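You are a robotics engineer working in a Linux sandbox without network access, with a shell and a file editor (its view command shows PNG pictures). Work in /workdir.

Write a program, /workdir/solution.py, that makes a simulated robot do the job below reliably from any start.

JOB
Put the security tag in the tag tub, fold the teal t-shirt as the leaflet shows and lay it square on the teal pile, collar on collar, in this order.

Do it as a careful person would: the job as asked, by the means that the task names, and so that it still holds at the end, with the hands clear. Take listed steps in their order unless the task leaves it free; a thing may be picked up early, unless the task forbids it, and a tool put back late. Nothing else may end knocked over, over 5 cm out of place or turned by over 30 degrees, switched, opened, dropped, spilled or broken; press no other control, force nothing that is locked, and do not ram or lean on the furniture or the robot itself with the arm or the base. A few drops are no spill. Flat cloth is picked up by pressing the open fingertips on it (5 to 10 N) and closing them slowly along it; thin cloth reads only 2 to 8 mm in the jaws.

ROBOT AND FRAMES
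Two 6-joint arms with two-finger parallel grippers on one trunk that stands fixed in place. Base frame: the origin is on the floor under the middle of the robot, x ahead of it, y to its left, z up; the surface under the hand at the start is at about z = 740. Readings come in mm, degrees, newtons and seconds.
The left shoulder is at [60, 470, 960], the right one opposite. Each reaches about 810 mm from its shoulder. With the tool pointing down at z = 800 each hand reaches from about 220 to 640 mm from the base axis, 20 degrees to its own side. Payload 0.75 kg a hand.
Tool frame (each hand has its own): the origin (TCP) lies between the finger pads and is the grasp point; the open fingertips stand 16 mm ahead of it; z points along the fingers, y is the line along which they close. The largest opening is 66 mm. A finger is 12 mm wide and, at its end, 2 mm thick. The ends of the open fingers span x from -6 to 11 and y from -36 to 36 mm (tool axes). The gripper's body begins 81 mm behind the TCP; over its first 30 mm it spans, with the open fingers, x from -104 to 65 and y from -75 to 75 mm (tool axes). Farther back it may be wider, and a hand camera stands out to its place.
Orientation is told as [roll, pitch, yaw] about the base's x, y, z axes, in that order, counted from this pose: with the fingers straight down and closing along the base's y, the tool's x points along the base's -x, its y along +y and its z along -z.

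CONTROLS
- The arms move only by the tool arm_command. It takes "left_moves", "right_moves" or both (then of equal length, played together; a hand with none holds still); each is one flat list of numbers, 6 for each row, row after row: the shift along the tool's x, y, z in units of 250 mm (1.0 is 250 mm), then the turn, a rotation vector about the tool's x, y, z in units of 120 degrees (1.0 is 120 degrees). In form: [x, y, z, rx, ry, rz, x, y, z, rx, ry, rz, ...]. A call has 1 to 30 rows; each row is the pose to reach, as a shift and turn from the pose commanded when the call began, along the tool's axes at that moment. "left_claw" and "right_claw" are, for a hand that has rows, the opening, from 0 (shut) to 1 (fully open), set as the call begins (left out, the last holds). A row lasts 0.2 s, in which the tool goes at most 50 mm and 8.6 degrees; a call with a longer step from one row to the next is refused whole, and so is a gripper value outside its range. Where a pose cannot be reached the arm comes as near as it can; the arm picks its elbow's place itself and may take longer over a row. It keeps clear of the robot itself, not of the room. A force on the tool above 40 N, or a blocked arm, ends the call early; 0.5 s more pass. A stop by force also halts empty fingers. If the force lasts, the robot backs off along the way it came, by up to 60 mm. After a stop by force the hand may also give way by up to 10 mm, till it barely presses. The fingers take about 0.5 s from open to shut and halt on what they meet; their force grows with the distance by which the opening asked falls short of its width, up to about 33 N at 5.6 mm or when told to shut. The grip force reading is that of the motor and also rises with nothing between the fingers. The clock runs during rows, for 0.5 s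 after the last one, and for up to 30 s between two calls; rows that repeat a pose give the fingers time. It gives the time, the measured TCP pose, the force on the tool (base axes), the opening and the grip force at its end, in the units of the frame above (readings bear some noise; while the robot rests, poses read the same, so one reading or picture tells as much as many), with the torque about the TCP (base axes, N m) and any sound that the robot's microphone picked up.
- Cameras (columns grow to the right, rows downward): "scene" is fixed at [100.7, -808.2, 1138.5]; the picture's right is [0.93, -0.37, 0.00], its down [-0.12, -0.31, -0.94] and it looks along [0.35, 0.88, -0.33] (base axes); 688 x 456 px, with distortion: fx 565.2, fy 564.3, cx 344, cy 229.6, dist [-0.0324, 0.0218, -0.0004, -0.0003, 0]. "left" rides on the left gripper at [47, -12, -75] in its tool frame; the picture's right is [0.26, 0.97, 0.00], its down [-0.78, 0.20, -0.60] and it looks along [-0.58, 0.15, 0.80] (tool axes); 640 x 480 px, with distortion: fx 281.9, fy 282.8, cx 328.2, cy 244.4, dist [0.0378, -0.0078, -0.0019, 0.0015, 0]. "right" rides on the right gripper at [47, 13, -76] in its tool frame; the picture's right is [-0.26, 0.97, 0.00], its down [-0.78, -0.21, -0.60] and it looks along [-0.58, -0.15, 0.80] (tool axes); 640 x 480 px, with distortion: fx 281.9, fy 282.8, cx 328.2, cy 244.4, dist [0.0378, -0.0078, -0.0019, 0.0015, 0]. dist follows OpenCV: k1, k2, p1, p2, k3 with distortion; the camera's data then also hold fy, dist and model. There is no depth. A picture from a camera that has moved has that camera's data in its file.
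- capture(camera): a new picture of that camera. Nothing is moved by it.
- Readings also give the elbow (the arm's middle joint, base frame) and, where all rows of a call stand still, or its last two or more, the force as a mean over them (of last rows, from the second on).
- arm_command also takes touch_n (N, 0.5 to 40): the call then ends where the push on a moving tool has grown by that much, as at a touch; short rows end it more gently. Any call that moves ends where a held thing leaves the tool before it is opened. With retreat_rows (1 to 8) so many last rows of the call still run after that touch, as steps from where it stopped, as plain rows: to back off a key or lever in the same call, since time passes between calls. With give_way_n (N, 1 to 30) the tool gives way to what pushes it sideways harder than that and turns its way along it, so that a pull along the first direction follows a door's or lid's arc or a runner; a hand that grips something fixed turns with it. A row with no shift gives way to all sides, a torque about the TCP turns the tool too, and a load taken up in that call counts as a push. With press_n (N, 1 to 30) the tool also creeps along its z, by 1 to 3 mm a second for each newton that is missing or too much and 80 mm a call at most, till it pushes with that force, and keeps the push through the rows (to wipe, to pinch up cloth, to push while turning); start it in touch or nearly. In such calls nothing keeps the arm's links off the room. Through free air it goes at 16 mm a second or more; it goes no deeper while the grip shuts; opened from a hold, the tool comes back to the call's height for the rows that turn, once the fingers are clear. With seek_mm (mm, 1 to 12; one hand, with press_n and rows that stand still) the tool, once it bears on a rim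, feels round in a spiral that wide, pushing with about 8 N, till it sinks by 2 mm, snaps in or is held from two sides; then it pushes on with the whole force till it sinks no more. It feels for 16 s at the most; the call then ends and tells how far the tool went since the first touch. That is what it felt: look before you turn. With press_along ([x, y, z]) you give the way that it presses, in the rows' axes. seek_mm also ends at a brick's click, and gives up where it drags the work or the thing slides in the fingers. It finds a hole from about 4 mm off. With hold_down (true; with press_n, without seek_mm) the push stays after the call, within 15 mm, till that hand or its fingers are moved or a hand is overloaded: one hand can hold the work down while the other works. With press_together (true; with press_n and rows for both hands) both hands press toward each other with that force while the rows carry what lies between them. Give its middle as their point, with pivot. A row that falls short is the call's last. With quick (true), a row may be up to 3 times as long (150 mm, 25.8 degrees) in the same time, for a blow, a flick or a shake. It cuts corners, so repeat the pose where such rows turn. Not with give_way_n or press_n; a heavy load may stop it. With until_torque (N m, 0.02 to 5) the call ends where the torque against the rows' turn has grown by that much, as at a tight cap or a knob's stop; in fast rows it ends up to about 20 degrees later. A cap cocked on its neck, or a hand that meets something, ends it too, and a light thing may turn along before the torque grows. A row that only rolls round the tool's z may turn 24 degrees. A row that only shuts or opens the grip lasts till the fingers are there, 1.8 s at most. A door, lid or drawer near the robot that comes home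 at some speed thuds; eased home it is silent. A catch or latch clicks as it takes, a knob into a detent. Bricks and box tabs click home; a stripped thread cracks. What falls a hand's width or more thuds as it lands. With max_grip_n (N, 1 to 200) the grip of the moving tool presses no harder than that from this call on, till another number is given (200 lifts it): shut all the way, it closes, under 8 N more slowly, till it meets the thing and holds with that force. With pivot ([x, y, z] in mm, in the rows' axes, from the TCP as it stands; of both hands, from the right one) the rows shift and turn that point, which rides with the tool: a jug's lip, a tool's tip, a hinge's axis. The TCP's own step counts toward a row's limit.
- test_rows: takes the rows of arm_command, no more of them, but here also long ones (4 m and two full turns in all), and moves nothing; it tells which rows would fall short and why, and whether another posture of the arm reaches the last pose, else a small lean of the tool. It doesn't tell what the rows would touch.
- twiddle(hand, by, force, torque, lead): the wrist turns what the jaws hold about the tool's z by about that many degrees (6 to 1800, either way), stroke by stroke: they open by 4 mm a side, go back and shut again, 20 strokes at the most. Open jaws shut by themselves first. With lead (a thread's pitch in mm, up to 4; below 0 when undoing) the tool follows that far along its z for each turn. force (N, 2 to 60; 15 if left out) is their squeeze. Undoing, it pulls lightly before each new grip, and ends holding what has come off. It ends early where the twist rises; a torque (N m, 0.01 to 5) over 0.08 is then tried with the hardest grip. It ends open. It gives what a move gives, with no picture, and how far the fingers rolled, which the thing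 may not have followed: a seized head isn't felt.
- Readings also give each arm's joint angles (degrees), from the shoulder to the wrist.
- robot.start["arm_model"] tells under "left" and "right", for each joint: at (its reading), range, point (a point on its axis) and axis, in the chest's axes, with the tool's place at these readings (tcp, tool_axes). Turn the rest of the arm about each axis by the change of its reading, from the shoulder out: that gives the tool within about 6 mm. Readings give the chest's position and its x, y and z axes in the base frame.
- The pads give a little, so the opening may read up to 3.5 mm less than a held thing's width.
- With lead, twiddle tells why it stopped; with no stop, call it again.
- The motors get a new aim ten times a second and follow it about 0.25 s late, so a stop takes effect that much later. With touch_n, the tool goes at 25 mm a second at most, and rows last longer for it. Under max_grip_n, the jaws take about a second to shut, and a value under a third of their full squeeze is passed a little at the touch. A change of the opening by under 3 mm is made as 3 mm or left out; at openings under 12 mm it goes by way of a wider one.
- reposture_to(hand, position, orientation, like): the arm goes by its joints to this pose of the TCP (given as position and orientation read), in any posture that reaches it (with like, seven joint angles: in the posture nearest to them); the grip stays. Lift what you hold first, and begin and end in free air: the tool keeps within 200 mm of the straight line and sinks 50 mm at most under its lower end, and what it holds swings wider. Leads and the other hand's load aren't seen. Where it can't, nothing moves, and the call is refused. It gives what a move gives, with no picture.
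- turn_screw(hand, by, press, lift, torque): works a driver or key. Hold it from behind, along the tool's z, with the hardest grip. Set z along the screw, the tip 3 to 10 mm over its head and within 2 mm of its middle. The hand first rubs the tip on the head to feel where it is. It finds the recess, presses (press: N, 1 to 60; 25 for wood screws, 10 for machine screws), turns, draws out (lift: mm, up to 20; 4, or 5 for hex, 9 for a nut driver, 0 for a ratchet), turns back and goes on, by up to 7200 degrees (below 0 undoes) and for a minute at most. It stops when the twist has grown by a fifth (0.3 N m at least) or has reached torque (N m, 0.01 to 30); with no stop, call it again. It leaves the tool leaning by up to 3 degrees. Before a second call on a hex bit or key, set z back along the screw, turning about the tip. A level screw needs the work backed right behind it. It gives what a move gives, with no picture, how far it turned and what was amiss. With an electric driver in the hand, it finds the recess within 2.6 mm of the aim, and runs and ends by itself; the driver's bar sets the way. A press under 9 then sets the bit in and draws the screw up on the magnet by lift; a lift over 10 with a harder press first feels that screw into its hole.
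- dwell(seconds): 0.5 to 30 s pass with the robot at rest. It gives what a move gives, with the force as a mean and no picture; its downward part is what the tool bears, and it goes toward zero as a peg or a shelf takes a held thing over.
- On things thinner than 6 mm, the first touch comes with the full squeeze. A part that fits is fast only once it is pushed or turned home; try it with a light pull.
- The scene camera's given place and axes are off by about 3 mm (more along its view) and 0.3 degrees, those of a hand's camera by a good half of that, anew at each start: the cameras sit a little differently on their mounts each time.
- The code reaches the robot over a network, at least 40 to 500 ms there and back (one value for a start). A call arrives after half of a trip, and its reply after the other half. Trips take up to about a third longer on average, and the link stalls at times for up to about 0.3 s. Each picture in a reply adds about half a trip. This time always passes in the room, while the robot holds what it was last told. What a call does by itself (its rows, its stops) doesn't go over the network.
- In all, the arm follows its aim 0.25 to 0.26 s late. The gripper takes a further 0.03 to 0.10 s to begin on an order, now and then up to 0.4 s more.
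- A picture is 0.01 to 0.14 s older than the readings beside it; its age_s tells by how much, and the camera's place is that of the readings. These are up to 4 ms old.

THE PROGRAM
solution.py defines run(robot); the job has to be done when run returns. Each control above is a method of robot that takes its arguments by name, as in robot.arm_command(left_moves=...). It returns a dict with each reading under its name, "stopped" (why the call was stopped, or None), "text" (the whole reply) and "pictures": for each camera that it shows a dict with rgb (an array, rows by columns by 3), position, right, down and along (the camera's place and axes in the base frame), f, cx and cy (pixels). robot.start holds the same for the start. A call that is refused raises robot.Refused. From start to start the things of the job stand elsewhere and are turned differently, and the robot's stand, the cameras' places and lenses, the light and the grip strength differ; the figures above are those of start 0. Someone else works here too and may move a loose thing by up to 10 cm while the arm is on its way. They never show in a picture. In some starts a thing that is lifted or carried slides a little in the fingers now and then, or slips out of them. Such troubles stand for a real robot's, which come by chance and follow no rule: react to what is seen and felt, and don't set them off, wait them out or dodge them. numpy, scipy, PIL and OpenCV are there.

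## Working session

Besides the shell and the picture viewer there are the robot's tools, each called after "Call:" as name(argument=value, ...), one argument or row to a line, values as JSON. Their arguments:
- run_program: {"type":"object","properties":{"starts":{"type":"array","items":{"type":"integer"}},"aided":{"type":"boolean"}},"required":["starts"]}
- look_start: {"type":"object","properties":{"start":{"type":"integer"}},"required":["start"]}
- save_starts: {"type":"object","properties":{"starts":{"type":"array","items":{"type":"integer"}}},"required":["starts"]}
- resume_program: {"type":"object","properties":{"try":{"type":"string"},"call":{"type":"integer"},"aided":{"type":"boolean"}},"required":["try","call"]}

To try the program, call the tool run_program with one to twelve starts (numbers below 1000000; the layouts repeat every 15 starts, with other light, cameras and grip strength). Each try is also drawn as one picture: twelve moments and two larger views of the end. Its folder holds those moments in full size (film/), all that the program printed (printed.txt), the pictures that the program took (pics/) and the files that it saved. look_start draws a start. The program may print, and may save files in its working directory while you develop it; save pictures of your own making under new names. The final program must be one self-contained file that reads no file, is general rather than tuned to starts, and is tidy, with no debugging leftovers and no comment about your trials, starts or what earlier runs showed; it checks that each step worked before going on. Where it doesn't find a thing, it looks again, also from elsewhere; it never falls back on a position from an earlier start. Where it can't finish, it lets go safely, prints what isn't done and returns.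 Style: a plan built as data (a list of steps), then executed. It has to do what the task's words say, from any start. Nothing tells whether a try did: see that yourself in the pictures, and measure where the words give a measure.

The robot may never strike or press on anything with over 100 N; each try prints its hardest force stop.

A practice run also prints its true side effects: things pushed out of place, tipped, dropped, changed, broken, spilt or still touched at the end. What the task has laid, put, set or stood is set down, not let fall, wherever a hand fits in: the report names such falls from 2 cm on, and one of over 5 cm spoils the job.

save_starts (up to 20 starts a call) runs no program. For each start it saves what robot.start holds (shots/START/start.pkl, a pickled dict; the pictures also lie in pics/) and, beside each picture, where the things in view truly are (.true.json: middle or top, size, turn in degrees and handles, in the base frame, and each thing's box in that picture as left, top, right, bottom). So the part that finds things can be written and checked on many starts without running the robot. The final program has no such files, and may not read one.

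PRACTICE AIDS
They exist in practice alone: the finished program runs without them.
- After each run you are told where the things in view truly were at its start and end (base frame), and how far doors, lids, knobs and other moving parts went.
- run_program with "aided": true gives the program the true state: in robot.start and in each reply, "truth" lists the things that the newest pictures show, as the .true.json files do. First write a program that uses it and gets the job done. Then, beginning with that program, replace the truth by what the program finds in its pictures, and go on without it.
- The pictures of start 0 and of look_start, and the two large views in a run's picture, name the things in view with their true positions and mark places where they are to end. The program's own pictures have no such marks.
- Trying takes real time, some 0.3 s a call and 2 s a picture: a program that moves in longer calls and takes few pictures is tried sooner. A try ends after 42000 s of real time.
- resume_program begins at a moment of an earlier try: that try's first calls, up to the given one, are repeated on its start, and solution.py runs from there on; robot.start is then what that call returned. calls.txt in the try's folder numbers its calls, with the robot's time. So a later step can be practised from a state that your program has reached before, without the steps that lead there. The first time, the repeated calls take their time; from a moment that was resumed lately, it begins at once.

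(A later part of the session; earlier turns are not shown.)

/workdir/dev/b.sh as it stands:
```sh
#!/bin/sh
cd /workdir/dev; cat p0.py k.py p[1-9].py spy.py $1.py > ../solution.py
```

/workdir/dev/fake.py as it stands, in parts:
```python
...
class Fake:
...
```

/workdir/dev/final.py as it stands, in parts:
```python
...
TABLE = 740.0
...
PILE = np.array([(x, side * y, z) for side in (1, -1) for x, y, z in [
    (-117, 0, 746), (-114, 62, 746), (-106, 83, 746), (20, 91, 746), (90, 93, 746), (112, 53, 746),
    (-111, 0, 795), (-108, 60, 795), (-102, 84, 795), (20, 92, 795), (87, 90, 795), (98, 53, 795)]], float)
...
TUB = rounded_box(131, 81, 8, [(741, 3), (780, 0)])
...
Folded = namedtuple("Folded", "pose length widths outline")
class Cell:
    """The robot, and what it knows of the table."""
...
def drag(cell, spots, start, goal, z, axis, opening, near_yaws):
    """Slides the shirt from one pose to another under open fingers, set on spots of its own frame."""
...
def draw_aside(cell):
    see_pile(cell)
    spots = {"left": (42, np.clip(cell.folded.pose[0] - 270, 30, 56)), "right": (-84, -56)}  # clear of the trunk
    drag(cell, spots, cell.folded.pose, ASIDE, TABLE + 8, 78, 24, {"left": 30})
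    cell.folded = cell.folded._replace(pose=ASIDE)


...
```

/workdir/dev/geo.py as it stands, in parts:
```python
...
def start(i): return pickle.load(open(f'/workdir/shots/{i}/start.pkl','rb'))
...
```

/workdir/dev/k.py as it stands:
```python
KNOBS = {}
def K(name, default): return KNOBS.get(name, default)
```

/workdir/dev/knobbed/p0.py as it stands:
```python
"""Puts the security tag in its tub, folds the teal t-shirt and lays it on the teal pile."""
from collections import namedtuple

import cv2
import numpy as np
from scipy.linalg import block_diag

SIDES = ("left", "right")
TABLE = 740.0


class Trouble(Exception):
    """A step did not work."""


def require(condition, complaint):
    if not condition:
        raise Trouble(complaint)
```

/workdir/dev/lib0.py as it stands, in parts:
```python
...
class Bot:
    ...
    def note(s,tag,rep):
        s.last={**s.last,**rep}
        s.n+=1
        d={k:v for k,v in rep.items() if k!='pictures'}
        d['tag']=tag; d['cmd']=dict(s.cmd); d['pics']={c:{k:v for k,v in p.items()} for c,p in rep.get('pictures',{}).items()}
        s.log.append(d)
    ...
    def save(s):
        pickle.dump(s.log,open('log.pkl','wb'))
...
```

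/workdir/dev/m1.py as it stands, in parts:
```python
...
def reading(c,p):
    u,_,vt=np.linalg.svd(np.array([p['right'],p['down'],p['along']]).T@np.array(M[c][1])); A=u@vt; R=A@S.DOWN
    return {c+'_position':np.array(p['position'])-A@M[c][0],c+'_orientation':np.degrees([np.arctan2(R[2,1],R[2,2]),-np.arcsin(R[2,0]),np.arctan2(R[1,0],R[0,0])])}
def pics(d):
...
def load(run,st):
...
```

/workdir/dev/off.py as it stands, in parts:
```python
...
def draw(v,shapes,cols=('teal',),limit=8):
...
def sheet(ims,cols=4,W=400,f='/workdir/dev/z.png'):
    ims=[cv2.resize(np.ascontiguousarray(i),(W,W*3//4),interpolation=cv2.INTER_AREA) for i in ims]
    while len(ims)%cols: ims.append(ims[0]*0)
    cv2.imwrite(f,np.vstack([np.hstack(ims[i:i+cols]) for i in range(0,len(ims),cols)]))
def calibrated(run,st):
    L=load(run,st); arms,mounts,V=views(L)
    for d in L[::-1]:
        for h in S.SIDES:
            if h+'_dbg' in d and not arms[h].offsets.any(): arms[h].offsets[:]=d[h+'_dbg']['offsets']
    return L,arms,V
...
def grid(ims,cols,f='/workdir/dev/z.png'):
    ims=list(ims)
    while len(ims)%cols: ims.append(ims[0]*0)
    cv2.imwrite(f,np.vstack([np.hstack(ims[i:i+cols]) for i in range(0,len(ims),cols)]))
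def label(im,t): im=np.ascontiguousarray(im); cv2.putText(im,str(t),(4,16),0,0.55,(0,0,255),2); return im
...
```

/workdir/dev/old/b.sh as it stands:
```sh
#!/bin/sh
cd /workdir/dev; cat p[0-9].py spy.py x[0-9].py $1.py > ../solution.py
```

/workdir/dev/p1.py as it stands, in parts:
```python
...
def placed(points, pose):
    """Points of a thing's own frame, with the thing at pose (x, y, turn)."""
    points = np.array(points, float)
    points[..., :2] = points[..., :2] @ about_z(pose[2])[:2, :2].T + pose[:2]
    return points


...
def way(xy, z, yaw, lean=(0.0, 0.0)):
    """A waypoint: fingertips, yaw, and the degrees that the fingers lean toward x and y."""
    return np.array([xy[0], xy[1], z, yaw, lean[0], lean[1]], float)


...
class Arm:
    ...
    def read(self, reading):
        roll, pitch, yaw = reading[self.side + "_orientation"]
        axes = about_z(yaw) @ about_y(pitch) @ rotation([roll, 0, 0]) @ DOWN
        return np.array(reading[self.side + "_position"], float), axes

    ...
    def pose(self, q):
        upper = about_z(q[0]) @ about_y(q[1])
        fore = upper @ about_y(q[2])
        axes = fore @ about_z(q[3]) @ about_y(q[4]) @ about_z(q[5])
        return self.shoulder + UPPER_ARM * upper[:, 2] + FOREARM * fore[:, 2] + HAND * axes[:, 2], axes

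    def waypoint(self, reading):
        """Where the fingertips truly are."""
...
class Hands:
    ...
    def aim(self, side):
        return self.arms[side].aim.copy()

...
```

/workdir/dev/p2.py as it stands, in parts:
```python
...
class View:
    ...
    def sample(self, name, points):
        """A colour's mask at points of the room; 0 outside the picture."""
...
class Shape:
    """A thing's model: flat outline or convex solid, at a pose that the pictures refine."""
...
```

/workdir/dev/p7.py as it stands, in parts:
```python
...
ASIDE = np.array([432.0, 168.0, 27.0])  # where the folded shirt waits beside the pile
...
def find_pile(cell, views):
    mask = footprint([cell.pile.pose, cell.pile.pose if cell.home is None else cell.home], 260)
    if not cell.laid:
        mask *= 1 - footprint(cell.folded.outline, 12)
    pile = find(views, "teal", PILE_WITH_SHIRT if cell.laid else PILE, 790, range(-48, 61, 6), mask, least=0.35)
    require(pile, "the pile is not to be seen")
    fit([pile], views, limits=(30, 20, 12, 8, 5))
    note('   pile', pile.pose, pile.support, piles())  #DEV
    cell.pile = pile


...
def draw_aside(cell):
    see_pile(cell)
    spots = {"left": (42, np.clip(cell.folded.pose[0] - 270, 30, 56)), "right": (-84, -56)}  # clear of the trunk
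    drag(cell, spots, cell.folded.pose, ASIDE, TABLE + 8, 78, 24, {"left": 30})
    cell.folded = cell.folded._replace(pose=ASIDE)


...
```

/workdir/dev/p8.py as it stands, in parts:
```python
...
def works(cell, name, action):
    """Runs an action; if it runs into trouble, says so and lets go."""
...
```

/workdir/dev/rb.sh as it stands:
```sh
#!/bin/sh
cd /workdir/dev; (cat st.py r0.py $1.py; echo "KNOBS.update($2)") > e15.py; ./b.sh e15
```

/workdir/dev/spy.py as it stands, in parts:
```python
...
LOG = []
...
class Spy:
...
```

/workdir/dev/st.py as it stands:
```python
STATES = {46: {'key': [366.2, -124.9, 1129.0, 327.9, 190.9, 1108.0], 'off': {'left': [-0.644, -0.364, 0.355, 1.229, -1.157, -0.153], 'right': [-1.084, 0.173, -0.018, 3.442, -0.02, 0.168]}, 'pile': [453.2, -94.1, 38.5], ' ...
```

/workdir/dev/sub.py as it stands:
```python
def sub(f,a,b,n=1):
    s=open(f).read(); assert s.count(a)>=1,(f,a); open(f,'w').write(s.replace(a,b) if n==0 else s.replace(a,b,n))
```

View /workdir/dev/z.png

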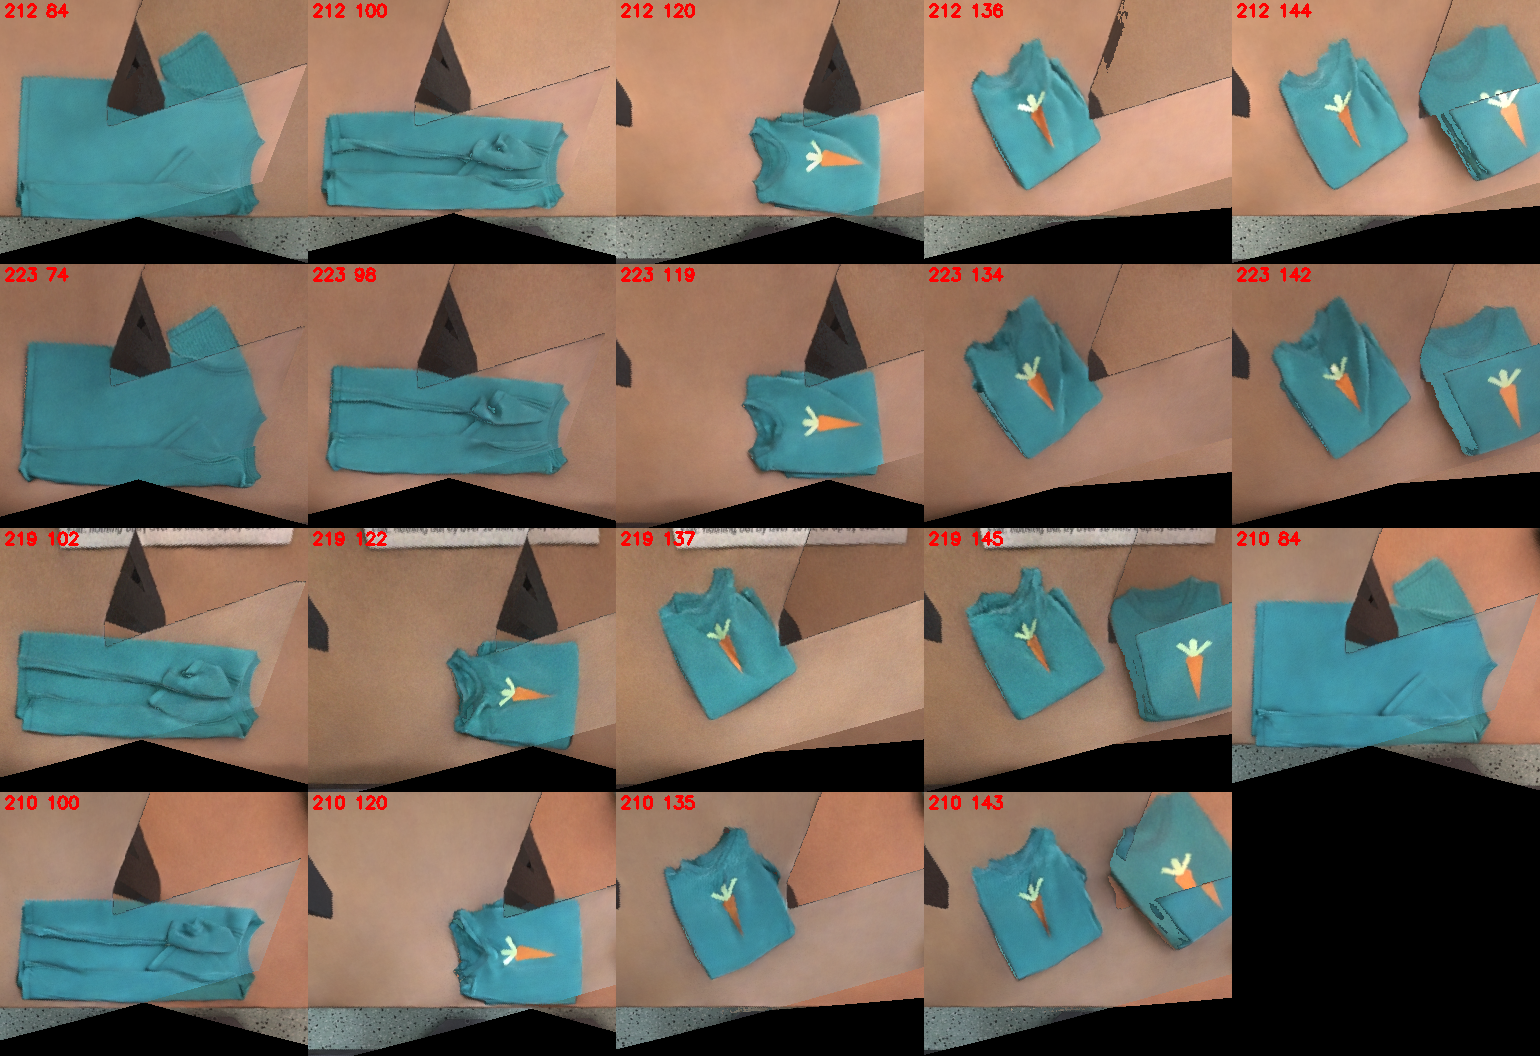

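```bash
cd /workdir/dev && cat > mk2.py <<'E'
"""mk2.py BACK RUN:START ... : state at the overhead look that is BACK-th from the last"""
from m1 import *
D={}
for a in sys.argv[2:]:
    run,st=map(int,a.split(':')); cell,P,view=load(run,st)
    n=[p[0] for p,q in zip(P[7:],P[8:]) if p[1]=='left' and q[1]=='right' and 1150<p[2]['position'][2]<1190 and -215<q[2]['position'][1]][-int(sys.argv[1])]-1
    t=float(open(f'/workdir/runs/{run:03d}_start{st}/calls.txt').read().split('\n')[n-1].split()[1])
    D[st]=dict(t=t,off={h:a.offsets.round(3).tolist() for h,a in cell.arms.items()},mounts={h:m.round(3).tolist() for h,m in cell.mounts.items()},pile=cell.pile.pose.round(1).tolist(),tub=cell.tub.pose.round(1).tolist()); print(run,st,n,t)
open('st.py','w').write('STATES = '+repr(D)+'\n')
E
python3 mk2.py 3 42:212 42:223 36:30 36:41 36:44
cat > r0.py <<'E'
def resumed(robot):
    cell = Cell(robot); robot.hands = cell.hands
    k = min(STATES, key=lambda k: abs(STATES[k]['t'] - robot.start['time'])); s = STATES[k]; note('STATE', k, robot.start['time'])
    for h, a in cell.arms.items(): a.offsets[:] = s['off'][h]; a.aim = a.waypoint(robot.start)
    for h, m in cell.mounts.items(): m[:] = s['mounts'][h]
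    cell.pile = Shape('teal', PILE, np.array(s['pile'])); cell.tub = Shape('yellow', TUB, np.array(s['tub']))
    return cell
def run(robot):
    robot.start.setdefault('pictures', {}); robot = Spy(robot)
    try: trial(resumed(robot))
    finally: robot.save()
E
cat > r14.py <<'E'
def trial(cell):
    cell.folded = Folded(np.array([350, 0, -90.]), 229, 0, None)
    for f in (survey, see_packet, draw_aside, see_packet_aside, fetch_pile, see_both, lay_on_pile, see_shirt_on_pile): works(cell, 'a', f)
E
PYTHONPATH=. python3 - <<'E'
from sub import sub
sub('p7.py','''    drag(cell, spots, cell.folded.pose, ASIDE, TABLE + 8, 78, 24, {"left": 30})''','''    spots = K('spots', spots)  #DEV
    drag(cell, spots, cell.folded.pose, ASIDE, TABLE + 8, K('axis', 78), K('dopen', 24), K('yaws', {"left": 30}))''')
E
cat fake.py | head -80; grep -n -A22 "STEP draw the folded" ../runs/038_start50/notes.txt | cut -c1-130 | tail -12;  grep -B14 "STEP slide the pile within" ../runs/038_start50/notes.txt | cut -c1-130 | head -6
```

```text
42 212 119 214.4
42 223 118 231.3
36 30 115 192.1
36 41 122 223.8
36 44 129 225.8
"""kinematic stand-in for dry runs"""
import sys,pickle,numpy as np,importlib.util,os,time
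sys.path.insert(0,'/workdir/dev'); import off; S=off.S
from scipy.spatial.transform import Rotation as Rot
class Fake:
    class Refused(Exception): pass
    def __init__(s,st):
        s.n=st; s.start=pickle.load(open(f'/workdir/shots/{st}/start.pkl','rb')); s.start['truth']=off.truth(st); s.pics=s.start['pictures']
        s.st={k:v for k,v in s.start.items() if k not in('pictures',)}; s.st.update(stopped=None,text=''); s.arms={h:S.Arm(h,s.start) for h in S.SIDES}; s.bad=set()
    def say(s,*a):
        key=a[:2]+(len(S.LOG),)
        if key not in s.bad: s.bad.add(key); print('  call',len(S.LOG),*a)
    def arm_command(s,**kw):
        starts={h:a.command for h,a in s.arms.items()}
        for h,a in s.arms.items():
            if h+'_moves' not in kw: continue
            rows=np.array(kw[h+'_moves']).reshape(-1,6); p0,R0=a.command; lp,lR=p0,R0
            for r in rows:
                p=p0+R0@r[:3]*250; R=R0@S.rotation(r[3:]*120)
                d,t=np.linalg.norm(p-lp),np.linalg.norm(S.rotation_vector(R@lR.T))
                if d>50 or t>8.6: s.say('STEP',h,d,t,p)
                q=a.joints(p,R)
                if q[1]>81 or q[4]>125 or q[4]<12 or abs(q[3])>95 or q[2]<16 or abs(q[5])>172: s.say('JOINT',h,q.round(),p.round())
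                for c in [[x,y,z] for x in(-35,35) for y in(-75,75) for z in(-81,-111)]+[[x,y,z] for x in(-110,65) for y in(-26,26) for z in(-75,-150)]:
                    w=p+R@c
                    if w[2]<745 or (w[0]<185 and w[2]<840): s.say('BODY',h,w.round(),p.round())
                lp,lR=p,R
            a.command=(p,R); p,R=a.pose(a.joints(p,R)-S.JOINT_FRICTION*s.H().arms[h].play)
            s.st[h+'_position']=list(p); s.st[h+'_orientation']=list(Rot.from_matrix(R@S.DOWN).as_euler('xyz',degrees=True))
            if h+'_claw' in kw: s.st[h+'_grip_width']=max(3.5 if s.st['time']>45 else 20,kw[h+'_claw']*66)
        s.gap(kw,starts)
        s.st['time']+=len(rows)*.2+.8
        return dict(s.st)
    def gap(s,kw,starts):
        box=lambda x,y,z: np.array([[a,b,c] for a in np.linspace(*x,5) for b in np.linspace(*y,5) for c in np.linspace(*z,4)])
        B=np.vstack([box((-35,35),(-75,75),(-81,-111)),box((-112,-35),(-26,26),(-90,-160)),box((35,65),(-25,25),(-70,-115)),box((-30,30),(-30,30),(-111,-230))])
        n=max(len(kw.get(h+'_moves',[]))//6 for h in S.SIDES); best=999
        for i in range(n):
            W=[]
            for h in S.SIDES:
                r=np.array(kw[h+'_moves']).reshape(-1,6)[i] if h+'_moves' in kw else np.zeros(6); p0,R0=starts[h]; W.append(p0+R0@r[:3]*250+B@(R0@S.rotation(r[3:]*120)).T)
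            D=np.linalg.norm(W[0][:,None]-W[1],axis=2)
            if D.min()<best: best=D.min(); k=np.unravel_index(D.argmin(),D.shape)
        if best<8 and len(S.LOG)>8: s.say('GAP',round(best),[('rail','blob','knob','wrist')[j//100] for j in k],W[0][k[0]].round())
        if n==30: s.say('LONG','')
    def H(s): return S.LOG[0]['spy'].hands
    def capture(s,camera): return dict(text="",pictures={})
if __name__=='__main__':
    import inspect
    init=S.Spy.__init__
    def i2(s,r): init(s,r); S.LOG[0]['spy']=s
    S.Spy.__init__=i2; S.Spy.save=lambda s:None
    os.makedirs('/tmp/fk',exist_ok=True); os.chdir('/tmp/fk'); run=int(sys.argv[1])
    for st in map(int,sys.argv[2:]):
        L=off.load(run,st); seen={}
        def look(cell,*cams):
            if 'V' not in seen: seen['V']=off.views(L,cell.arms,cell.mounts)[2]
            V=seen['V']; names=[f.function for f in inspect.stack()]; T=lambda n,i=0:[v for v in off.tagged(L,V,n)[i] if v.cam in cams] if off.tagged(L,V,n) else []
            order=lambda vs:sorted(vs,key=lambda v:cams.index(v.cam))
            if 'survey' in names: seen['k']=seen.get('k',1)+2; return V[seen['k']:seen['k']+2]
            if 'take_tag' in names: return [v for v in V[7:] if v.cam==cams[0]][:1]
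            if 'see_tag_in_tub' in names: return T('chest up' if run==14 else 'tub')
            if 'look_at_tub' in names or 'draw_in' in names or 'locate_tag' in names: return [v for v in V[3:5] if v.cam in cams]
            if 'see_pile' in names: return T('ov end') if cell.laid else [v for v in V[:7] if v.cam in cams] if 0 else T('ov packet')
            for f,n in (('see_shirt_in_front','ov drag'),('pull_straight','laid'),('see_half_folded','ov half'),('see_strip','ov strip'),('halve','chest up'),('see_packet','ov packet'),('see_packet_aside','ov met'),('see_both','ov met'),('see_shirt_on_pile','ov laid')):
                if f in names: return order(T(n))
            return []
        S.Cell.look=look
        if run>=14: S.PLAN[7]=S.PLAN[7]._replace(check=None)
        open('notes.txt','w'); S.LOG.clear(); t=time.time(); S.run(Fake(st)); n=open('notes.txt').read().splitlines(); print(st,'cpu',round(time.time()-t,1),[l for l in n if ' t=' in l][-1][:14])
        if os.environ.get('V'): print(*[l for l in n if l.startswith('   ') and l[3:4].isalpha() and any(k in l for k in os.environ['V'].split(','))],sep='\n')
209-104 t=175.2 w=1234 l n=16 at=[284.9  25.7 904.4  78.8   0.2  -0.5] miss=[ 1.2  0.9 -6.5] F=[-5.9 12.7 -2. ] g=65.4 gf=0.0 
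210-104 t=175.2 w=1234 r n=16 at=[398.6 -98.3 898.3  79.2  -0.3   0.1] miss=[ 2.   1.5 -0.3] F=[-8.7 -9.9 -1.9] g=66.1 gf=0.1 
211-105 t=176.7 w=1236 l n=4 at=[285.2  26.5 775.4  79.5   0.2  -0.5] miss=[ 1.   0.  -7.4] F=[ 1.7 -2.5  3.6] g=23.6 gf=0.0 
212-105 t=176.7 w=1236 r n=4 at=[398.8 -98.3 769.1  78.9  -0.3   0.2] miss=[ 1.7  1.5 -1.1] F=[0.6 1.1 3.4] g=23.9 gf=0.0 
213-106 t=178.1 w=1262 l n=4 at=[285.   27.4 744.   79.4  -0.1   0.2] miss=[ 1.  -0.6 -3.6] F=[-5.5 10.9 11.3] g=23.6 gf=0.1 
214-106 t=178.1 w=1262 r n=4 at=[399.3 -98.  745.   79.1  -0.2  -0. ] miss=[ 1.3  1.1 -4.8] F=[-7.4 -8.3 11.1] g=23.9 gf=0.0 
215-107 t=182.9 w=1391 l n=21 at=[441.1 228.7 745.9  14.5  -0.5  -1.1] miss=[ 2.7  7.8 -4.2] F=[-9.1  3.8  6.6] g=23.6 gf=0.0 
216-107 t=182.9 w=1391 r n=21 at=[391.5  80.6 747.1  14.9  19.9   5.5] miss=[-8.7 -0.5 -8.7] F=[ -6.6 -15.5   9.8] g=23.9 gf=0.1 
217-108 t=184.6 w=1417 l n=5 at=[439.1 234.1 824.2  14.3  -1.2  -0.4] miss=[4.4 2.6 3.9] F=[-1.4  0.2 -5.8] g=23.6 gf=0.1 
218-108 t=184.6 w=1417 r n=5 at=[384.4  77.9 819.1  15.   18.8   4.1] miss=[-1.9  1.7 11. ] F=[ 1.   2.1 -6. ] g=23.9 gf=0.0 
219-109 t=187.0 w=1418 l n=9 at=[ 299.8  169.  1087.8   -0.1   -0.7   -0.1] miss=[0.  1.  2.3] F=[ 0.1  1.1 -5.4] g=66.1 gf=0.1 
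220-109 t=187.0 w=1418 r n=9 at=[ 331.6 -129.4 1088.6   20.2    0.4    0.1] miss=[-1.5 -0.5  1.4] F=[ 0.3  1.3 -4.1] g=66.1 gf=0.1
105 t=176.7 w=1236 r n=4 at=[398.8 -98.3 769.1  78.9  -0.3   0.2] miss=[ 1.7  1.5 -1.1] F=[0.6 1.1 3.4] g=23.9 gf=0.0 
106 t=178.1 w=1262 l n=4 at=[285.   27.4 744.   79.4  -0.1   0.2] miss=[ 1.  -0.6 -3.6] F=[-5.5 10.9 11.3] g=23.6 gf=0.1 
106 t=178.1 w=1262 r n=4 at=[399.3 -98.  745.   79.1  -0.2  -0. ] miss=[ 1.3  1.1 -4.8] F=[-7.4 -8.3 11.1] g=23.9 gf=0.0 
107 t=182.9 w=1391 l n=21 at=[441.1 228.7 745.9  14.5  -0.5  -1.1] miss=[ 2.7  7.8 -4.2] F=[-9.1  3.8  6.6] g=23.6 gf=0.0 
107 t=182.9 w=1391 r n=21 at=[391.5  80.6 747.1  14.9  19.9   5.5] miss=[-8.7 -0.5 -8.7] F=[ -6.6 -15.5   9.8] g=23.9 gf=0.1 
108 t=184.6 w=1417 l n=5 at=[439.1 234.1 824.2  14.3  -1.2  -0.4] miss=[4.4 2.6 3.9] F=[-1.4  0.2 -5.8] g=23.6 gf=0.1 
```

```bash
cd /workdir/dev && ./b.sh e14 && cat > t41.py <<'E'
from fake import *
import types
os.chdir('/tmp/fk')
def go(knobs,start):
    S.KNOBS.clear(); S.KNOBS.update(knobs); S.LOG.clear(); r=S.Spy(Fake(7)); S.LOG[0]['spy']=r; S.LOG.extend([{}]*9)
    r.start['pictures']={}; c=S.Cell(r); r.hands=c.hands; c.hands.go({"left": S.way((380, 230), 1050, -45), "right": S.way((400, -450), 1100, 50)})
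    S.see_pile=lambda c:None; c.folded=S.Folded(np.array(start,float),229,0,None); print(knobs,start); S.draw_aside(c); print('    end',c.hands.aim('left'),c.hands.aim('right'))
for k in ({},dict(spots=dict(left=(45,-42),right=(-88,25)),axis=100),dict(spots=dict(left=(45,-42),right=(-88,25)),axis=30),dict(spots=dict(left=(50,-30),right=(-88,0)),axis=110)):
    for s in ((335,-10,90),): go(k,s)
E
python3 t41.py
```

```text
{} (335, -10, 90)
    end [444. 237. 828.  15.   0.   0.] [382.6  80.  830.1  15.   19.9   5.3]
{'spots': {'left': (45, -42), 'right': (-88, 25)}, 'axis': 100} (335, -10, 90)
  call 11 GAP 2 ['rail', 'blob'] [ 302.   20. 1003.]
  call 12 GAP 6 ['rail', 'blob'] [306. -12. 868.]
  call 13 GAP 6 ['rail', 'blob'] [306. -11. 839.]
  call 14 GAP 6 ['rail', 'blob'] [306. -11. 836.]
  call 15 GAP 5 ['rail', 'blob'] [419. 191. 861.]
    end [491.2 151.  828.   37.    0.    0. ] [342.2 150.3 831.4  37.   27.6  20.8]
{'spots': {'left': (45, -42), 'right': (-88, 25)}, 'axis': 30} (335, -10, 90)
  call 11 GAP 7 ['rail', 'blob'] [ 384.  -50. 1003.]
  call 12 GAP 4 ['rail', 'blob'] [381. -46. 867.]
  call 13 GAP 4 ['rail', 'blob'] [381. -46. 838.]
  call 14 GAP 4 ['rail', 'blob'] [381. -46. 835.]
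  call 15 GAP 3 ['rail', 'blob'] [437.  99. 841.]
    end [491.2 151.  828.  -33.    0.    0. ] [342.2 150.3 830.8 -33.   11.3  24.9]
{'spots': {'left': (50, -30), 'right': (-88, 0)}, 'axis': 110} (335, -10, 90)
  call 11 GAP 3 ['rail', 'blob'] [ 294.   12. 1003.]
  call 12 GAP 6 ['rail', 'blob'] [304. -17. 868.]
  call 13 GAP 6 ['rail', 'blob'] [303. -17. 840.]
  call 14 GAP 6 ['rail', 'blob'] [303. -17. 836.]
  call 15 GAP 5 ['rail', 'blob'] [425. 203. 851.]
    end [490.2 164.  828.   47.    0.    0. ] [353.6 128.  830.4  47.   16.1  17.3]
```

```bash
cd /workdir/dev && sed -i '/^for k in/,$d' t41.py && cat >> t41.py <<'E'
for ax in (109,125,145,181):
    for s in ((335,-10,90),): go(dict(spots=dict(left=(48,-45),right=(-88,50)),axis=ax,yaws={'left':30 if ax<130 else -20}),s)
E
python3 t41.py
```

```text
{'spots': {'left': (48, -45), 'right': (-88, 50)}, 'axis': 109, 'yaws': {'left': 30}} (335, -10, 90)
    end [495.2 149.7 828.   46.    0.    0. ] [330.9 172.6 831.7  46.   26.8  27.8]
{'spots': {'left': (48, -45), 'right': (-88, 50)}, 'axis': 125, 'yaws': {'left': 30}} (335, -10, 90)
  call 11 JOINT left [ -53.   51.   46.    0.   83. -174.] [379.  41. 915.]
  call 11 GAP 3 ['rail', 'rail'] [338. -36. 993.]
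  call 12 JOINT left [ -54.   54.   50.    0.   78. -179.] [377.  39. 874.]
  call 12 GAP 7 ['rail', 'rail'] [336. -33. 887.]
  call 13 JOINT left [ -54.   62.   55.    0.   64. -179.] [376.  40. 767.]
  call 14 JOINT left [ -54.   64.   55.    0.   61. -179.] [376.  40. 745.]
  call 15 JOINT left [ -53.   64.   56.    0.   61. -176.] [384.  46. 747.]
  call 15 GAP 8 ['rail', 'rail'] [423. 171. 860.]
    end [495.2 149.7 828.   62.    0.    0. ] [330.9 172.6 831.3  62.   15.8  29.8]
{'spots': {'left': (48, -45), 'right': (-88, 50)}, 'axis': 145, 'yaws': {'left': -20}} (335, -10, 90)
  call 13 BODY right [176. -59. 836.] [ 281. -101.  761.]
  call 14 BODY right [176. -59. 824.] [ 281. -101.  749.]
  call 15 BODY right [181. -43. 828.] [284. -89. 752.]
    end [495.2 149.7 828.  -98.    0.    0. ] [330.9 172.6 831.5  82.    5.   35.6]
{'spots': {'left': (48, -45), 'right': (-88, 50)}, 'axis': 181, 'yaws': {'left': -20}} (335, -10, 90)
  call 13 BODY right [171. -77. 837.] [ 281. -101.  761.]
  call 14 BODY right [171. -77. 825.] [ 281. -101.  749.]
  call 15 BODY right [175. -61. 828.] [284. -89. 752.]
    end [495.2 149.7 828.  -62.    0.    0. ] [330.9 172.6 831.3 118.   13.   30.7]
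```

```bash
cd /workdir/dev && ./rb.sh r14 "spots=dict(left=(48,-45),right=(-88,50)),axis=107"
```

```text
(no output)
```

Call:
resume_program(
  try="042_start212",
  call=119,
  aided=true,
)

```text
start 212: the program ran to its end; ended at 259 s after 35 calls; force stops 1, the hardest at 48 N; side effects: wj pile was pushed out of place; picture: runs/043_start212/film.png
truly, at the start (base frame, mm): security tag middle [474.0, 412.0, 751.0], turned 11.0 degrees; tag tub top [327.0, -330.0, 744.0], turned -95.0 degrees; teal t-shirt middle [499.0, 60.0, 744.0], its own corners (two of the hem, then the upper outer ends) [[305.0, 239.0, 746.0], [592.0, 73.0, 747.0], [595.0, -205.0, 742.0], [559.0, 296.0, 741.0]], the middle of its top edge [664.0, 52.0, 742.0], 75% lying open; tag tub middle [327.0, -330.0, 760.0], turned -95.0 degrees; folded teal t-shirt middle [515.0, -421.0, 792.0], turned -88.0 degrees; folded teal t-shirt middle [522.0, -413.0, 771.0], turned -87.0 degrees
truly, at the end (base frame, mm): security tag middle [320.0, -329.0, 755.0], turned 43.0 degrees; teal t-shirt middle [427.0, 156.0, 754.0], its own corners (two of the hem, then the upper outer ends) [[483.0, 211.0, 751.0], [494.0, 173.0, 751.0], [489.0, 104.0, 757.0], [435.0, 125.0, 777.0]], the middle of its top edge [519.0, 209.0, 742.0], 26% lying open; folded teal t-shirt middle [444.0, -85.0, 792.0], turned -55.0 degrees; folded teal t-shirt middle [443.0, -85.0, 771.0], turned -54.0 degrees; folded teal t-shirt middle [442.0, -92.0, 750.0], turned -56.0 degrees; tag tub middle [327.0, -330.0, 760.0], turned -95.0 degrees; folding leaflet middle [811.0, -94.0, 873.0], turned -88.0 degrees
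a: the pile is not to be seen
a: the folded shirt has not come along
a: a move ended early: stopped in row 3 (right hand): the force on the tool passed its limit at 48 N (the readings are from after the stop); the commanded pose is now the measured one
a: the shirt is not on the pile
```

Call:
resume_program(
  try="042_start223",
  call=118,
  aided=true,
)

```text
start 223: the program ran to its end; ended at 314 s after 48 calls; force stops 0; side effects: wj pile was pushed out of place; picture: runs/044_start223/film.png
truly, at the start (base frame, mm): security tag middle [369.0, 287.0, 751.0], turned -70.0 degrees; teal t-shirt middle [419.0, 25.0, 744.0], its own corners (two of the hem, then the upper outer ends) [[209.0, 185.0, 746.0], [510.0, 47.0, 747.0], [539.0, -230.0, 743.0], [457.0, 266.0, 741.0]], the middle of its top edge [584.0, 33.0, 742.0], 76% lying open; folded teal t-shirt middle [460.0, -386.0, 792.0], turned -95.0 degrees; folded teal t-shirt middle [465.0, -384.0, 771.0], turned -94.0 degrees; folded teal t-shirt middle [459.0, -392.0, 750.0], turned -97.0 degrees; tag tub middle [227.0, -449.0, 760.0], turned -94.0 degrees
truly, at the end (base frame, mm): teal t-shirt middle [423.0, -96.0, 815.0], its own corners (two of the hem, then the upper outer ends) [[477.0, -40.0, 812.0], [501.0, -121.0, 813.0], [524.0, -117.0, 804.0], [465.0, -93.0, 808.0]], the middle of its top edge [522.0, -34.0, 793.0], 31% lying open; folded teal t-shirt middle [420.0, -99.0, 792.0], turned -64.0 degrees; folded teal t-shirt middle [424.0, -100.0, 771.0], turned -62.0 degrees; folded teal t-shirt middle [423.0, -103.0, 750.0], turned -64.0 degrees
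```

```bash
cd /workdir/dev && grep -v " t=\|capture" ../runs/043_start212/notes.txt | cut -c1-220 | head -20; grep -h "find teal 24" ../runs/03[568]*/notes.txt | awk '{print $NF}' | sort -n | head -12 | tr '\n' ' '; echo; grep -h "find teal 36" ../runs/03[568]*/notes.txt | awk '{print $NF}' | sort -n | head -12 | tr '\n' ' '; grep " t=" ../runs/043_start212/notes.txt | cut -c1-150 | head -12; cat > t42.py <<'E'
from off import *
L,arms,V=calibrated(43,212); sheet([draw(v,[]) for v in V[7:11]],4,400)
E
python3 t42.py
```

```text
STATE 212 214.4
    SHIRT [[483.0, 211.0, 751.0], [494.0, 173.0, 751.0], [489.0, 104.0, 757.0], [435.0, 125.0, 777.0]] neck [519.0, 209.0, 742.0] top 787.0 open 0.26
#### ov packet
   packet [ 439.  -129.5   49.4] 191.11850856397024 [149.5 234.4] 1040.0
    SHIRT [[483.0, 211.0, 751.0], [494.0, 173.0, 751.0], [489.0, 104.0, 757.0], [435.0, 125.0, 777.0]] neck [519.0, 209.0, 742.0] top 787.0 open 0.26
   find teal 24 [ 448. -128.   36.] -0.19
TROUBLE a the pile is not to be seen
   packet [ 452.2 -103.2   32.6] 244.9398587624451 [192.9 199.7] 944.0
TROUBLE a the folded shirt has not come along
   meet [ 511.9 -423.1    2. ] [420. -95.  30.] -1.6879202155262478 (np.float32(0.0), np.float64(627.8010426017466), array([  2.1, 340.7]))
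    SHIRT [[483.0, 211.0, 751.0], [494.0, 173.0, 751.0], [489.0, 104.0, 757.0], [435.0, 125.0, 777.0]] neck [519.0, 209.0, 742.0] top 787.0 open 0.26
#### pushed
[[441, -93, 31], [442, -86, 34], [441, -87, 31]] [420. -95.  30.] -1.959981984904589 3.1449998802389283
    SHIRT [[483.0, 211.0, 751.0], [494.0, 173.0, 751.0], [489.0, 104.0, 757.0], [435.0, 125.0, 777.0]] neck [519.0, 209.0, 742.0] top 787.0 open 0.26
   find teal 24 [416. 176.  36.] 0.81
   pile [432.1 176.9  37.2] 85 [[441, -93, 31], [442, -86, 34], [441, -86, 31]]
#### ov met
   packet [443.3 -92.5  34. ] 236.88105691664367 [190.3 195.8] 1056.0
TROUBLE a a move ended early: stopped in row 3 (right hand): the force on the tool passed its limit at 48 N (the readings are from after the stop); the commanded pose is now the measured one
TROUBLE a the shirt is not on the pile
0.57 0.61 0.67 0.77 0.78 0.79 0.8 0.82 0.83 0.83 0.84 0.84 
0.38 0.51 0.53 0.54 0.55 0.55 0.58 0.58 0.62 0.62 0.62 0.63   1 t=215.9 w=1 l n=4 at=[ 260.4  196.  1113.9   -0.2   -0.1   -0.2] miss=[-0.4  4.   1.1] F=[ 3.8 -9.   5.9] g=65.6 gf=0.0 
  1 t=215.9 w=1 r n=4 at=[ 257.5 -257.9 1113.9    0.1    0.2    0.3] miss=[ 2.7 -1.9  1.1] F=[4.2 5.1 4.5] g=66.0 gf=0.1 
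  4 t=219.2 w=6 l n=11 at=[ 401.6  327.8 1096.9  -80.    -0.3   -0.3] miss=[-1.6  2.1  3.2] F=[-9.   2.4 -6.1] g=65.6 gf=0.0 
  4 t=219.2 w=6 r n=11 at=[ 398.3 -327.4 1098.7   79.6   -0.1    0.8] miss=[ 1.7 -2.4  1.1] F=[-8.9 -1.1 -6.8] g=66.0 gf=0.1 
  7 t=222.6 w=10 l n=11 at=[ 282.9  126.4 1086.8    0.1    0.1    0.3] miss=[-2.8  3.8  3.2] F=[-5.4 11.1 -6.8] g=65.6 gf=0.0 
  7 t=222.6 w=10 r n=11 at=[ 281.  -197.6 1089.3   -0.4   -0.1    0.4] miss=[-1.1 -2.3  0.6] F=[-4.6 -7.8 -5.4] g=66.0 gf=0.0 
 11 t=225.3 w=16 l n=6 at=[ 381.5  226.8 1048.7  -45.    -0.3    0. ] miss=[-1.6  3.2  1.4] F=[ 0.8 -1.3  3.6] g=65.6 gf=0.1 
 11 t=225.3 w=16 r n=6 at=[ 284.8 -389.8 1097.    -0.2   -0.4    0.7] miss=[ 5.1 -3.1  2.9] F=[6.1 3.3 6. ] g=66.0 gf=0.1 
 14 t=228.0 w=21 r n=7 at=[ 397.6 -552.  1094.2   49.5   -0.2    1.5] miss=[ 2.3 -0.6  5.6] F=[-9.3  2.7 -6.1] g=66.0 gf=0.0 
 17 t=229.4 w=25 l n=1 at=[ 381.7  225.1 1045.5  -45.1   -0.9    0.1] miss=[-0.8  1.7  2.4] F=[-8.8  6.2 -4.1] g=65.6 gf=0.0 
 17 t=229.4 w=25 r n=1 at=[ 396.3 -549.7 1085.9   49.5   -0.7    2.9] miss=[ 1.1 -2.   8.1] F=[10.  -2.2  5. ] g=66.0 gf=0.1 
 18 t=232.3 w=26 l n=11 at=[ 301.5  166.8 1090.    -0.1    0.1    0.1] miss=[-1.4  3.3 -0. ] F=[-1.   3.  -6.1] g=65.6 gf=0.0 
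```

View /workdir/dev/z.png

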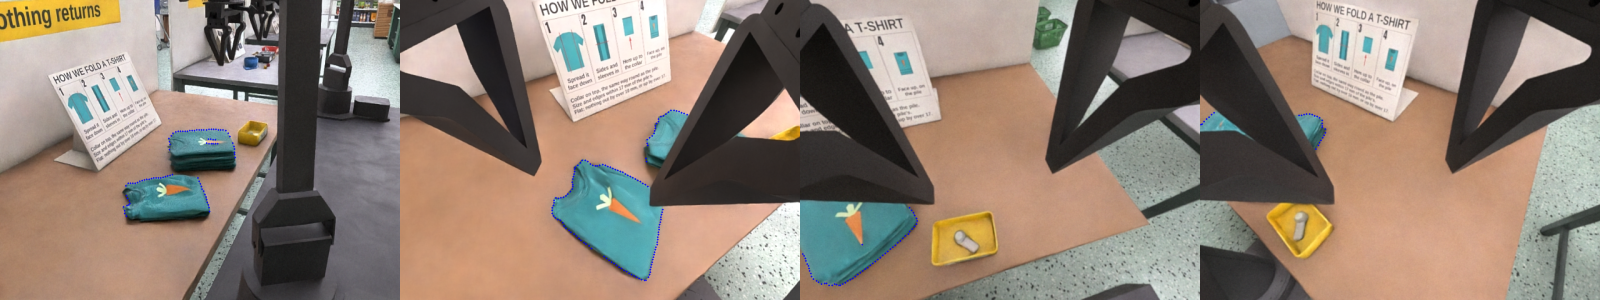

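```bash
cd /workdir/dev && PYTHONPATH=. python3 - <<'E'
from sub import sub
sub('mk2.py',"n=[p[0] for p,q in zip(P[7:],P[8:]) if","k=[i+4 for i,(p,q) in enumerate(zip(P[7:],P[8:])) if")
sub('mk2.py',"[-int(sys.argv[1])]-1\n","[-int(sys.argv[1])]\n    n=[int(l.split()[0]) for l in open(f'/workdir/runs/{run:03d}_start{st}/calls.txt') if 'capture' in l][k]-1\n")
sub('p7.py','least=0.35','least=0.25')
E
python3 mk2.py 3 42:212 42:223 36:30 36:41 36:44; ./rb.sh r14 "spots=dict(left=(48,-45),right=(-88,50)),axis=107"; grep -v " t=\|capture" ../runs/044_start223/notes.txt | cut -c1-200 | head -20
```

```text
42 212 95 176.3
42 223 93 186.7
36 30 93 160.1
36 41 100 190.2
36 44 107 192.1
STATE 223 231.3
    SHIRT [[458.0, 223.0, 748.0], [511.0, 156.0, 748.0], [523.0, 136.0, 751.0], [421.0, 129.0, 755.0]] neck [513.0, 229.0, 749.0] top 780.0 open 0.29
#### ov packet
   packet [431.  161.6  46.2] 225.56277675165018 [176.7 203.2] 784.0
    SHIRT [[458.0, 223.0, 748.0], [511.0, 156.0, 748.0], [523.0, 136.0, 751.0], [421.0, 129.0, 755.0]] neck [513.0, 229.0, 749.0] top 780.0 open 0.29
   find teal 24 [ 424. -132.   24.] 0.66
   pile [ 423.8 -101.5   22.4] 139 [[425, -107, 22], [426, -105, 24], [422, -103, 22]]
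   packet [436.9 171.9  19.4] 230.02890641310512 [185.8 186.1] 640.0
   find teal 24 [ 416. -108.   18.] 0.88
   pile [ 422.7 -101.8   22.6] 260 [[425, -107, 22], [426, -105, 24], [422, -103, 22]]
   meet [ 422.7 -101.8   22.6] [420. -95.  27.] 31.933638225012878 (np.float32(34.3752), np.float64(634.7954401709992), array([0.4, 7.3]))
    SHIRT [[482.0, 223.0, 748.0], [516.0, 141.0, 748.0], [521.0, 119.0, 751.0], [422.0, 141.0, 753.0]] neck [540.0, 211.0, 747.0] top 776.0 open 0.29
#### pushed
[[423, -104, 26], [425, -101, 28], [421, -99, 26]] [420. -95.  27.] 23.0 0.57394241334122
    SHIRT [[482.0, 223.0, 748.0], [516.0, 141.0, 748.0], [521.0, 119.0, 751.0], [422.0, 141.0, 753.0]] neck [540.0, 211.0, 747.0] top 776.0 open 0.29
   find teal 24 [420. -96.  24.] 0.85
   pile [419.8 -97.9  26.1] 205 [[423, -103, 26], [424, -100, 28], [421, -99, 26]]
#### ov met
   packet [437.4 171.6  19.3] 228.411754541054 [185.9 186.6] 704.0
#### before
```

Call:
resume_program(
  try="042_start212",
  call=95,
  aided=true,
)

```text
start 212: the program ran to its end; ended at 258 s after 47 calls; force stops 0; side effects: wj pile was pushed out of place; picture: runs/045_start212/film.png
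truly, at the start (base frame, mm): security tag middle [474.0, 412.0, 751.0], turned 11.0 degrees; tag tub top [327.0, -330.0, 744.0], turned -95.0 degrees; teal t-shirt middle [499.0, 60.0, 744.0], its own corners (two of the hem, then the upper outer ends) [[305.0, 239.0, 746.0], [592.0, 73.0, 747.0], [595.0, -205.0, 742.0], [559.0, 296.0, 741.0]], the middle of its top edge [664.0, 52.0, 742.0], 75% lying open; tag tub middle [327.0, -330.0, 760.0], turned -95.0 degrees; folded teal t-shirt middle [515.0, -421.0, 792.0], turned -88.0 degrees; folded teal t-shirt middle [522.0, -413.0, 771.0], turned -87.0 degrees
truly, at the end (base frame, mm): security tag middle [320.0, -329.0, 755.0], turned 43.0 degrees; tag tub top [327.0, -330.0, 744.0], turned -95.0 degrees; teal t-shirt middle [431.0, -116.0, 817.0], its own corners (two of the hem, then the upper outer ends) [[495.0, -60.0, 814.0], [508.0, -110.0, 813.0], [515.0, -167.0, 813.0], [457.0, -135.0, 831.0]], the middle of its top edge [515.0, -61.0, 804.0], 27% lying open; folded teal t-shirt middle [432.0, -106.0, 792.0], turned -61.0 degrees; folded teal t-shirt middle [437.0, -109.0, 771.0], turned -60.0 degrees; folded teal t-shirt middle [436.0, -112.0, 750.0], turned -62.0 degrees; tag tub middle [327.0, -330.0, 760.0], turned -95.0 degrees
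```

Call:
resume_program(
  try="042_start223",
  call=93,
  aided=true,
)

```text
start 223: the program ran to its end; ended at 278 s after 47 calls; force stops 0; side effects: wj pile was pushed out of place; picture: runs/046_start223/film.png
truly, at the start (base frame, mm): security tag middle [369.0, 287.0, 751.0], turned -70.0 degrees; teal t-shirt middle [419.0, 25.0, 744.0], its own corners (two of the hem, then the upper outer ends) [[209.0, 185.0, 746.0], [510.0, 47.0, 747.0], [539.0, -230.0, 743.0], [457.0, 266.0, 741.0]], the middle of its top edge [584.0, 33.0, 742.0], 76% lying open; folded teal t-shirt middle [460.0, -386.0, 792.0], turned -95.0 degrees; folded teal t-shirt middle [465.0, -384.0, 771.0], turned -94.0 degrees; folded teal t-shirt middle [459.0, -392.0, 750.0], turned -97.0 degrees; tag tub middle [227.0, -449.0, 760.0], turned -94.0 degrees
truly, at the end (base frame, mm): teal t-shirt middle [419.0, -103.0, 815.0], its own corners (two of the hem, then the upper outer ends) [[469.0, -40.0, 814.0], [497.0, -127.0, 811.0], [516.0, -137.0, 806.0], [449.0, -109.0, 807.0]], the middle of its top edge [523.0, -42.0, 801.0], 31% lying open; folded teal t-shirt middle [422.0, -103.0, 792.0], turned -65.0 degrees; folded teal t-shirt middle [426.0, -104.0, 771.0], turned -63.0 degrees; folded teal t-shirt middle [424.0, -108.0, 750.0], turned -65.0 degrees
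```

```bash
cd /workdir/dev && cat s17.py; cat > m4.py <<'E'
"""m4.py RUN:START ... packet, met, laid for dev runs"""
from off import *
ims=[]
for a in sys.argv[1:]:
    run,st=map(int,a.split(':')); L,arms,V=calibrated(run,st); F={}; done=set()
    for d in L:
        for t in d.get('truth',[]):
            if 'folded' in t['name']: F[round((t['centre'][2]-750)/21)]=t
            if 'own_corners' in t: T=t
        for name in {'ov packet','ov met','ov laid'}&set(d.get('tags',[]))-done:
            done.add(name); z=815 if 'laid' in name else 752
            P=np.array([*F[2]['centre'][:2],F[2]['yaw']+90]) if 'laid' in name else np.array([*T['centre'][:2],90 if 'packet' in name else 27.])
            X,Y=np.meshgrid(np.arange(145,-130,-1.),np.arange(130,-130,-1.),indexing='ij'); out=None
            for c in (['right'] if 'laid' in name else ['left','right']):
                v=[v for v in V if v.cam==c and v.n<=d['n']][-1]; v.masks['rgb']=v.rgb[:,:,::-1].copy()
                im=np.ascontiguousarray(v.sample('rgb',S.placed(np.dstack([X,Y,np.full_like(X,z)]),P)).astype(np.uint8))
                if out is None: out=im
                else: dark=(out.max(2)<60)&(im.max(2)>out.max(2)); out[dark]=im[dark]
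            C=S.own(np.array(T['own_corners']+[T['neck']],float),P)
            if 'laid' in name:
                cv2.rectangle(out,(130-94,145-114),(130+94,145+114),(0,0,255),1); c=S.own(np.array(T['corners'],float),P); print(a,'corners',*c[np.argsort(np.arctan2(c[:,1],c[:,0]))].round().astype(int),'neck',C[4].round(),'top',T['top_z']-802)
            for c,col in zip(C,[(0,255,255)]*2+[(255,0,255),(255,0,0),(0,0,255)]): cv2.circle(out,(int(130-c[1]),int(145-c[0])),3,col,-1)
            ims.append(label(out,a))
grid(ims,6)
E
python3 m4.py 45:212 46:223 36:41 36:44
```

```text
from off import *
# sleeve tips and hem corners in the frame of the shirt during the lay
for a in sys.argv[1:]:
    run,st=map(int,a.split(':')); L=pickle.load(open(f'/workdir/runs/{run:03d}_start{st}/log.pkl','rb')); on=False
    for d in L:
        if 'left_position' in d: last=d
        if 'ov packet' in d.get('tags',[]) or run>29 and len(L)<60: on=True
        T=[t for t in d.get('truth',[]) if 'own_corners' in t]
        if on and T and d.get('tags'):
            T=T[0]; O=np.array(T['own_corners']); n=np.array(T['neck']); c=np.array(T['centre'])
            u=(n-c)/np.linalg.norm(n-c); v=np.cross([0,0,1],u) if abs(u[2])<.5 else np.subtract(last['left_position'],last['right_position']); v=v-u*(v@u); v/=np.linalg.norm(v)
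            print(st,d['n'],d.get('tags'),((O-n)@np.array([u,v,np.cross(u,v)]).T).round().astype(int).tolist(),T['lies_open'])
        if 'ov laid' in d.get('tags',[]): break
45:212 corners [-106  -83] [103 -99] [96 90] [-97  81] neck [94. -1.] top 36.0
46:223 corners [-108  -82] [114 -92] [ 95 108] [-105   87] neck [117.  13.] top 35.0
36:41 corners [-101  -89] [122 -74] [ 94 106] [-116   90] neck [117.   4.] top 34.0
36:44 corners [-110  -85] [  85 -120] [110  75] [-98  88] neck [108. -23.] top 35.0
```

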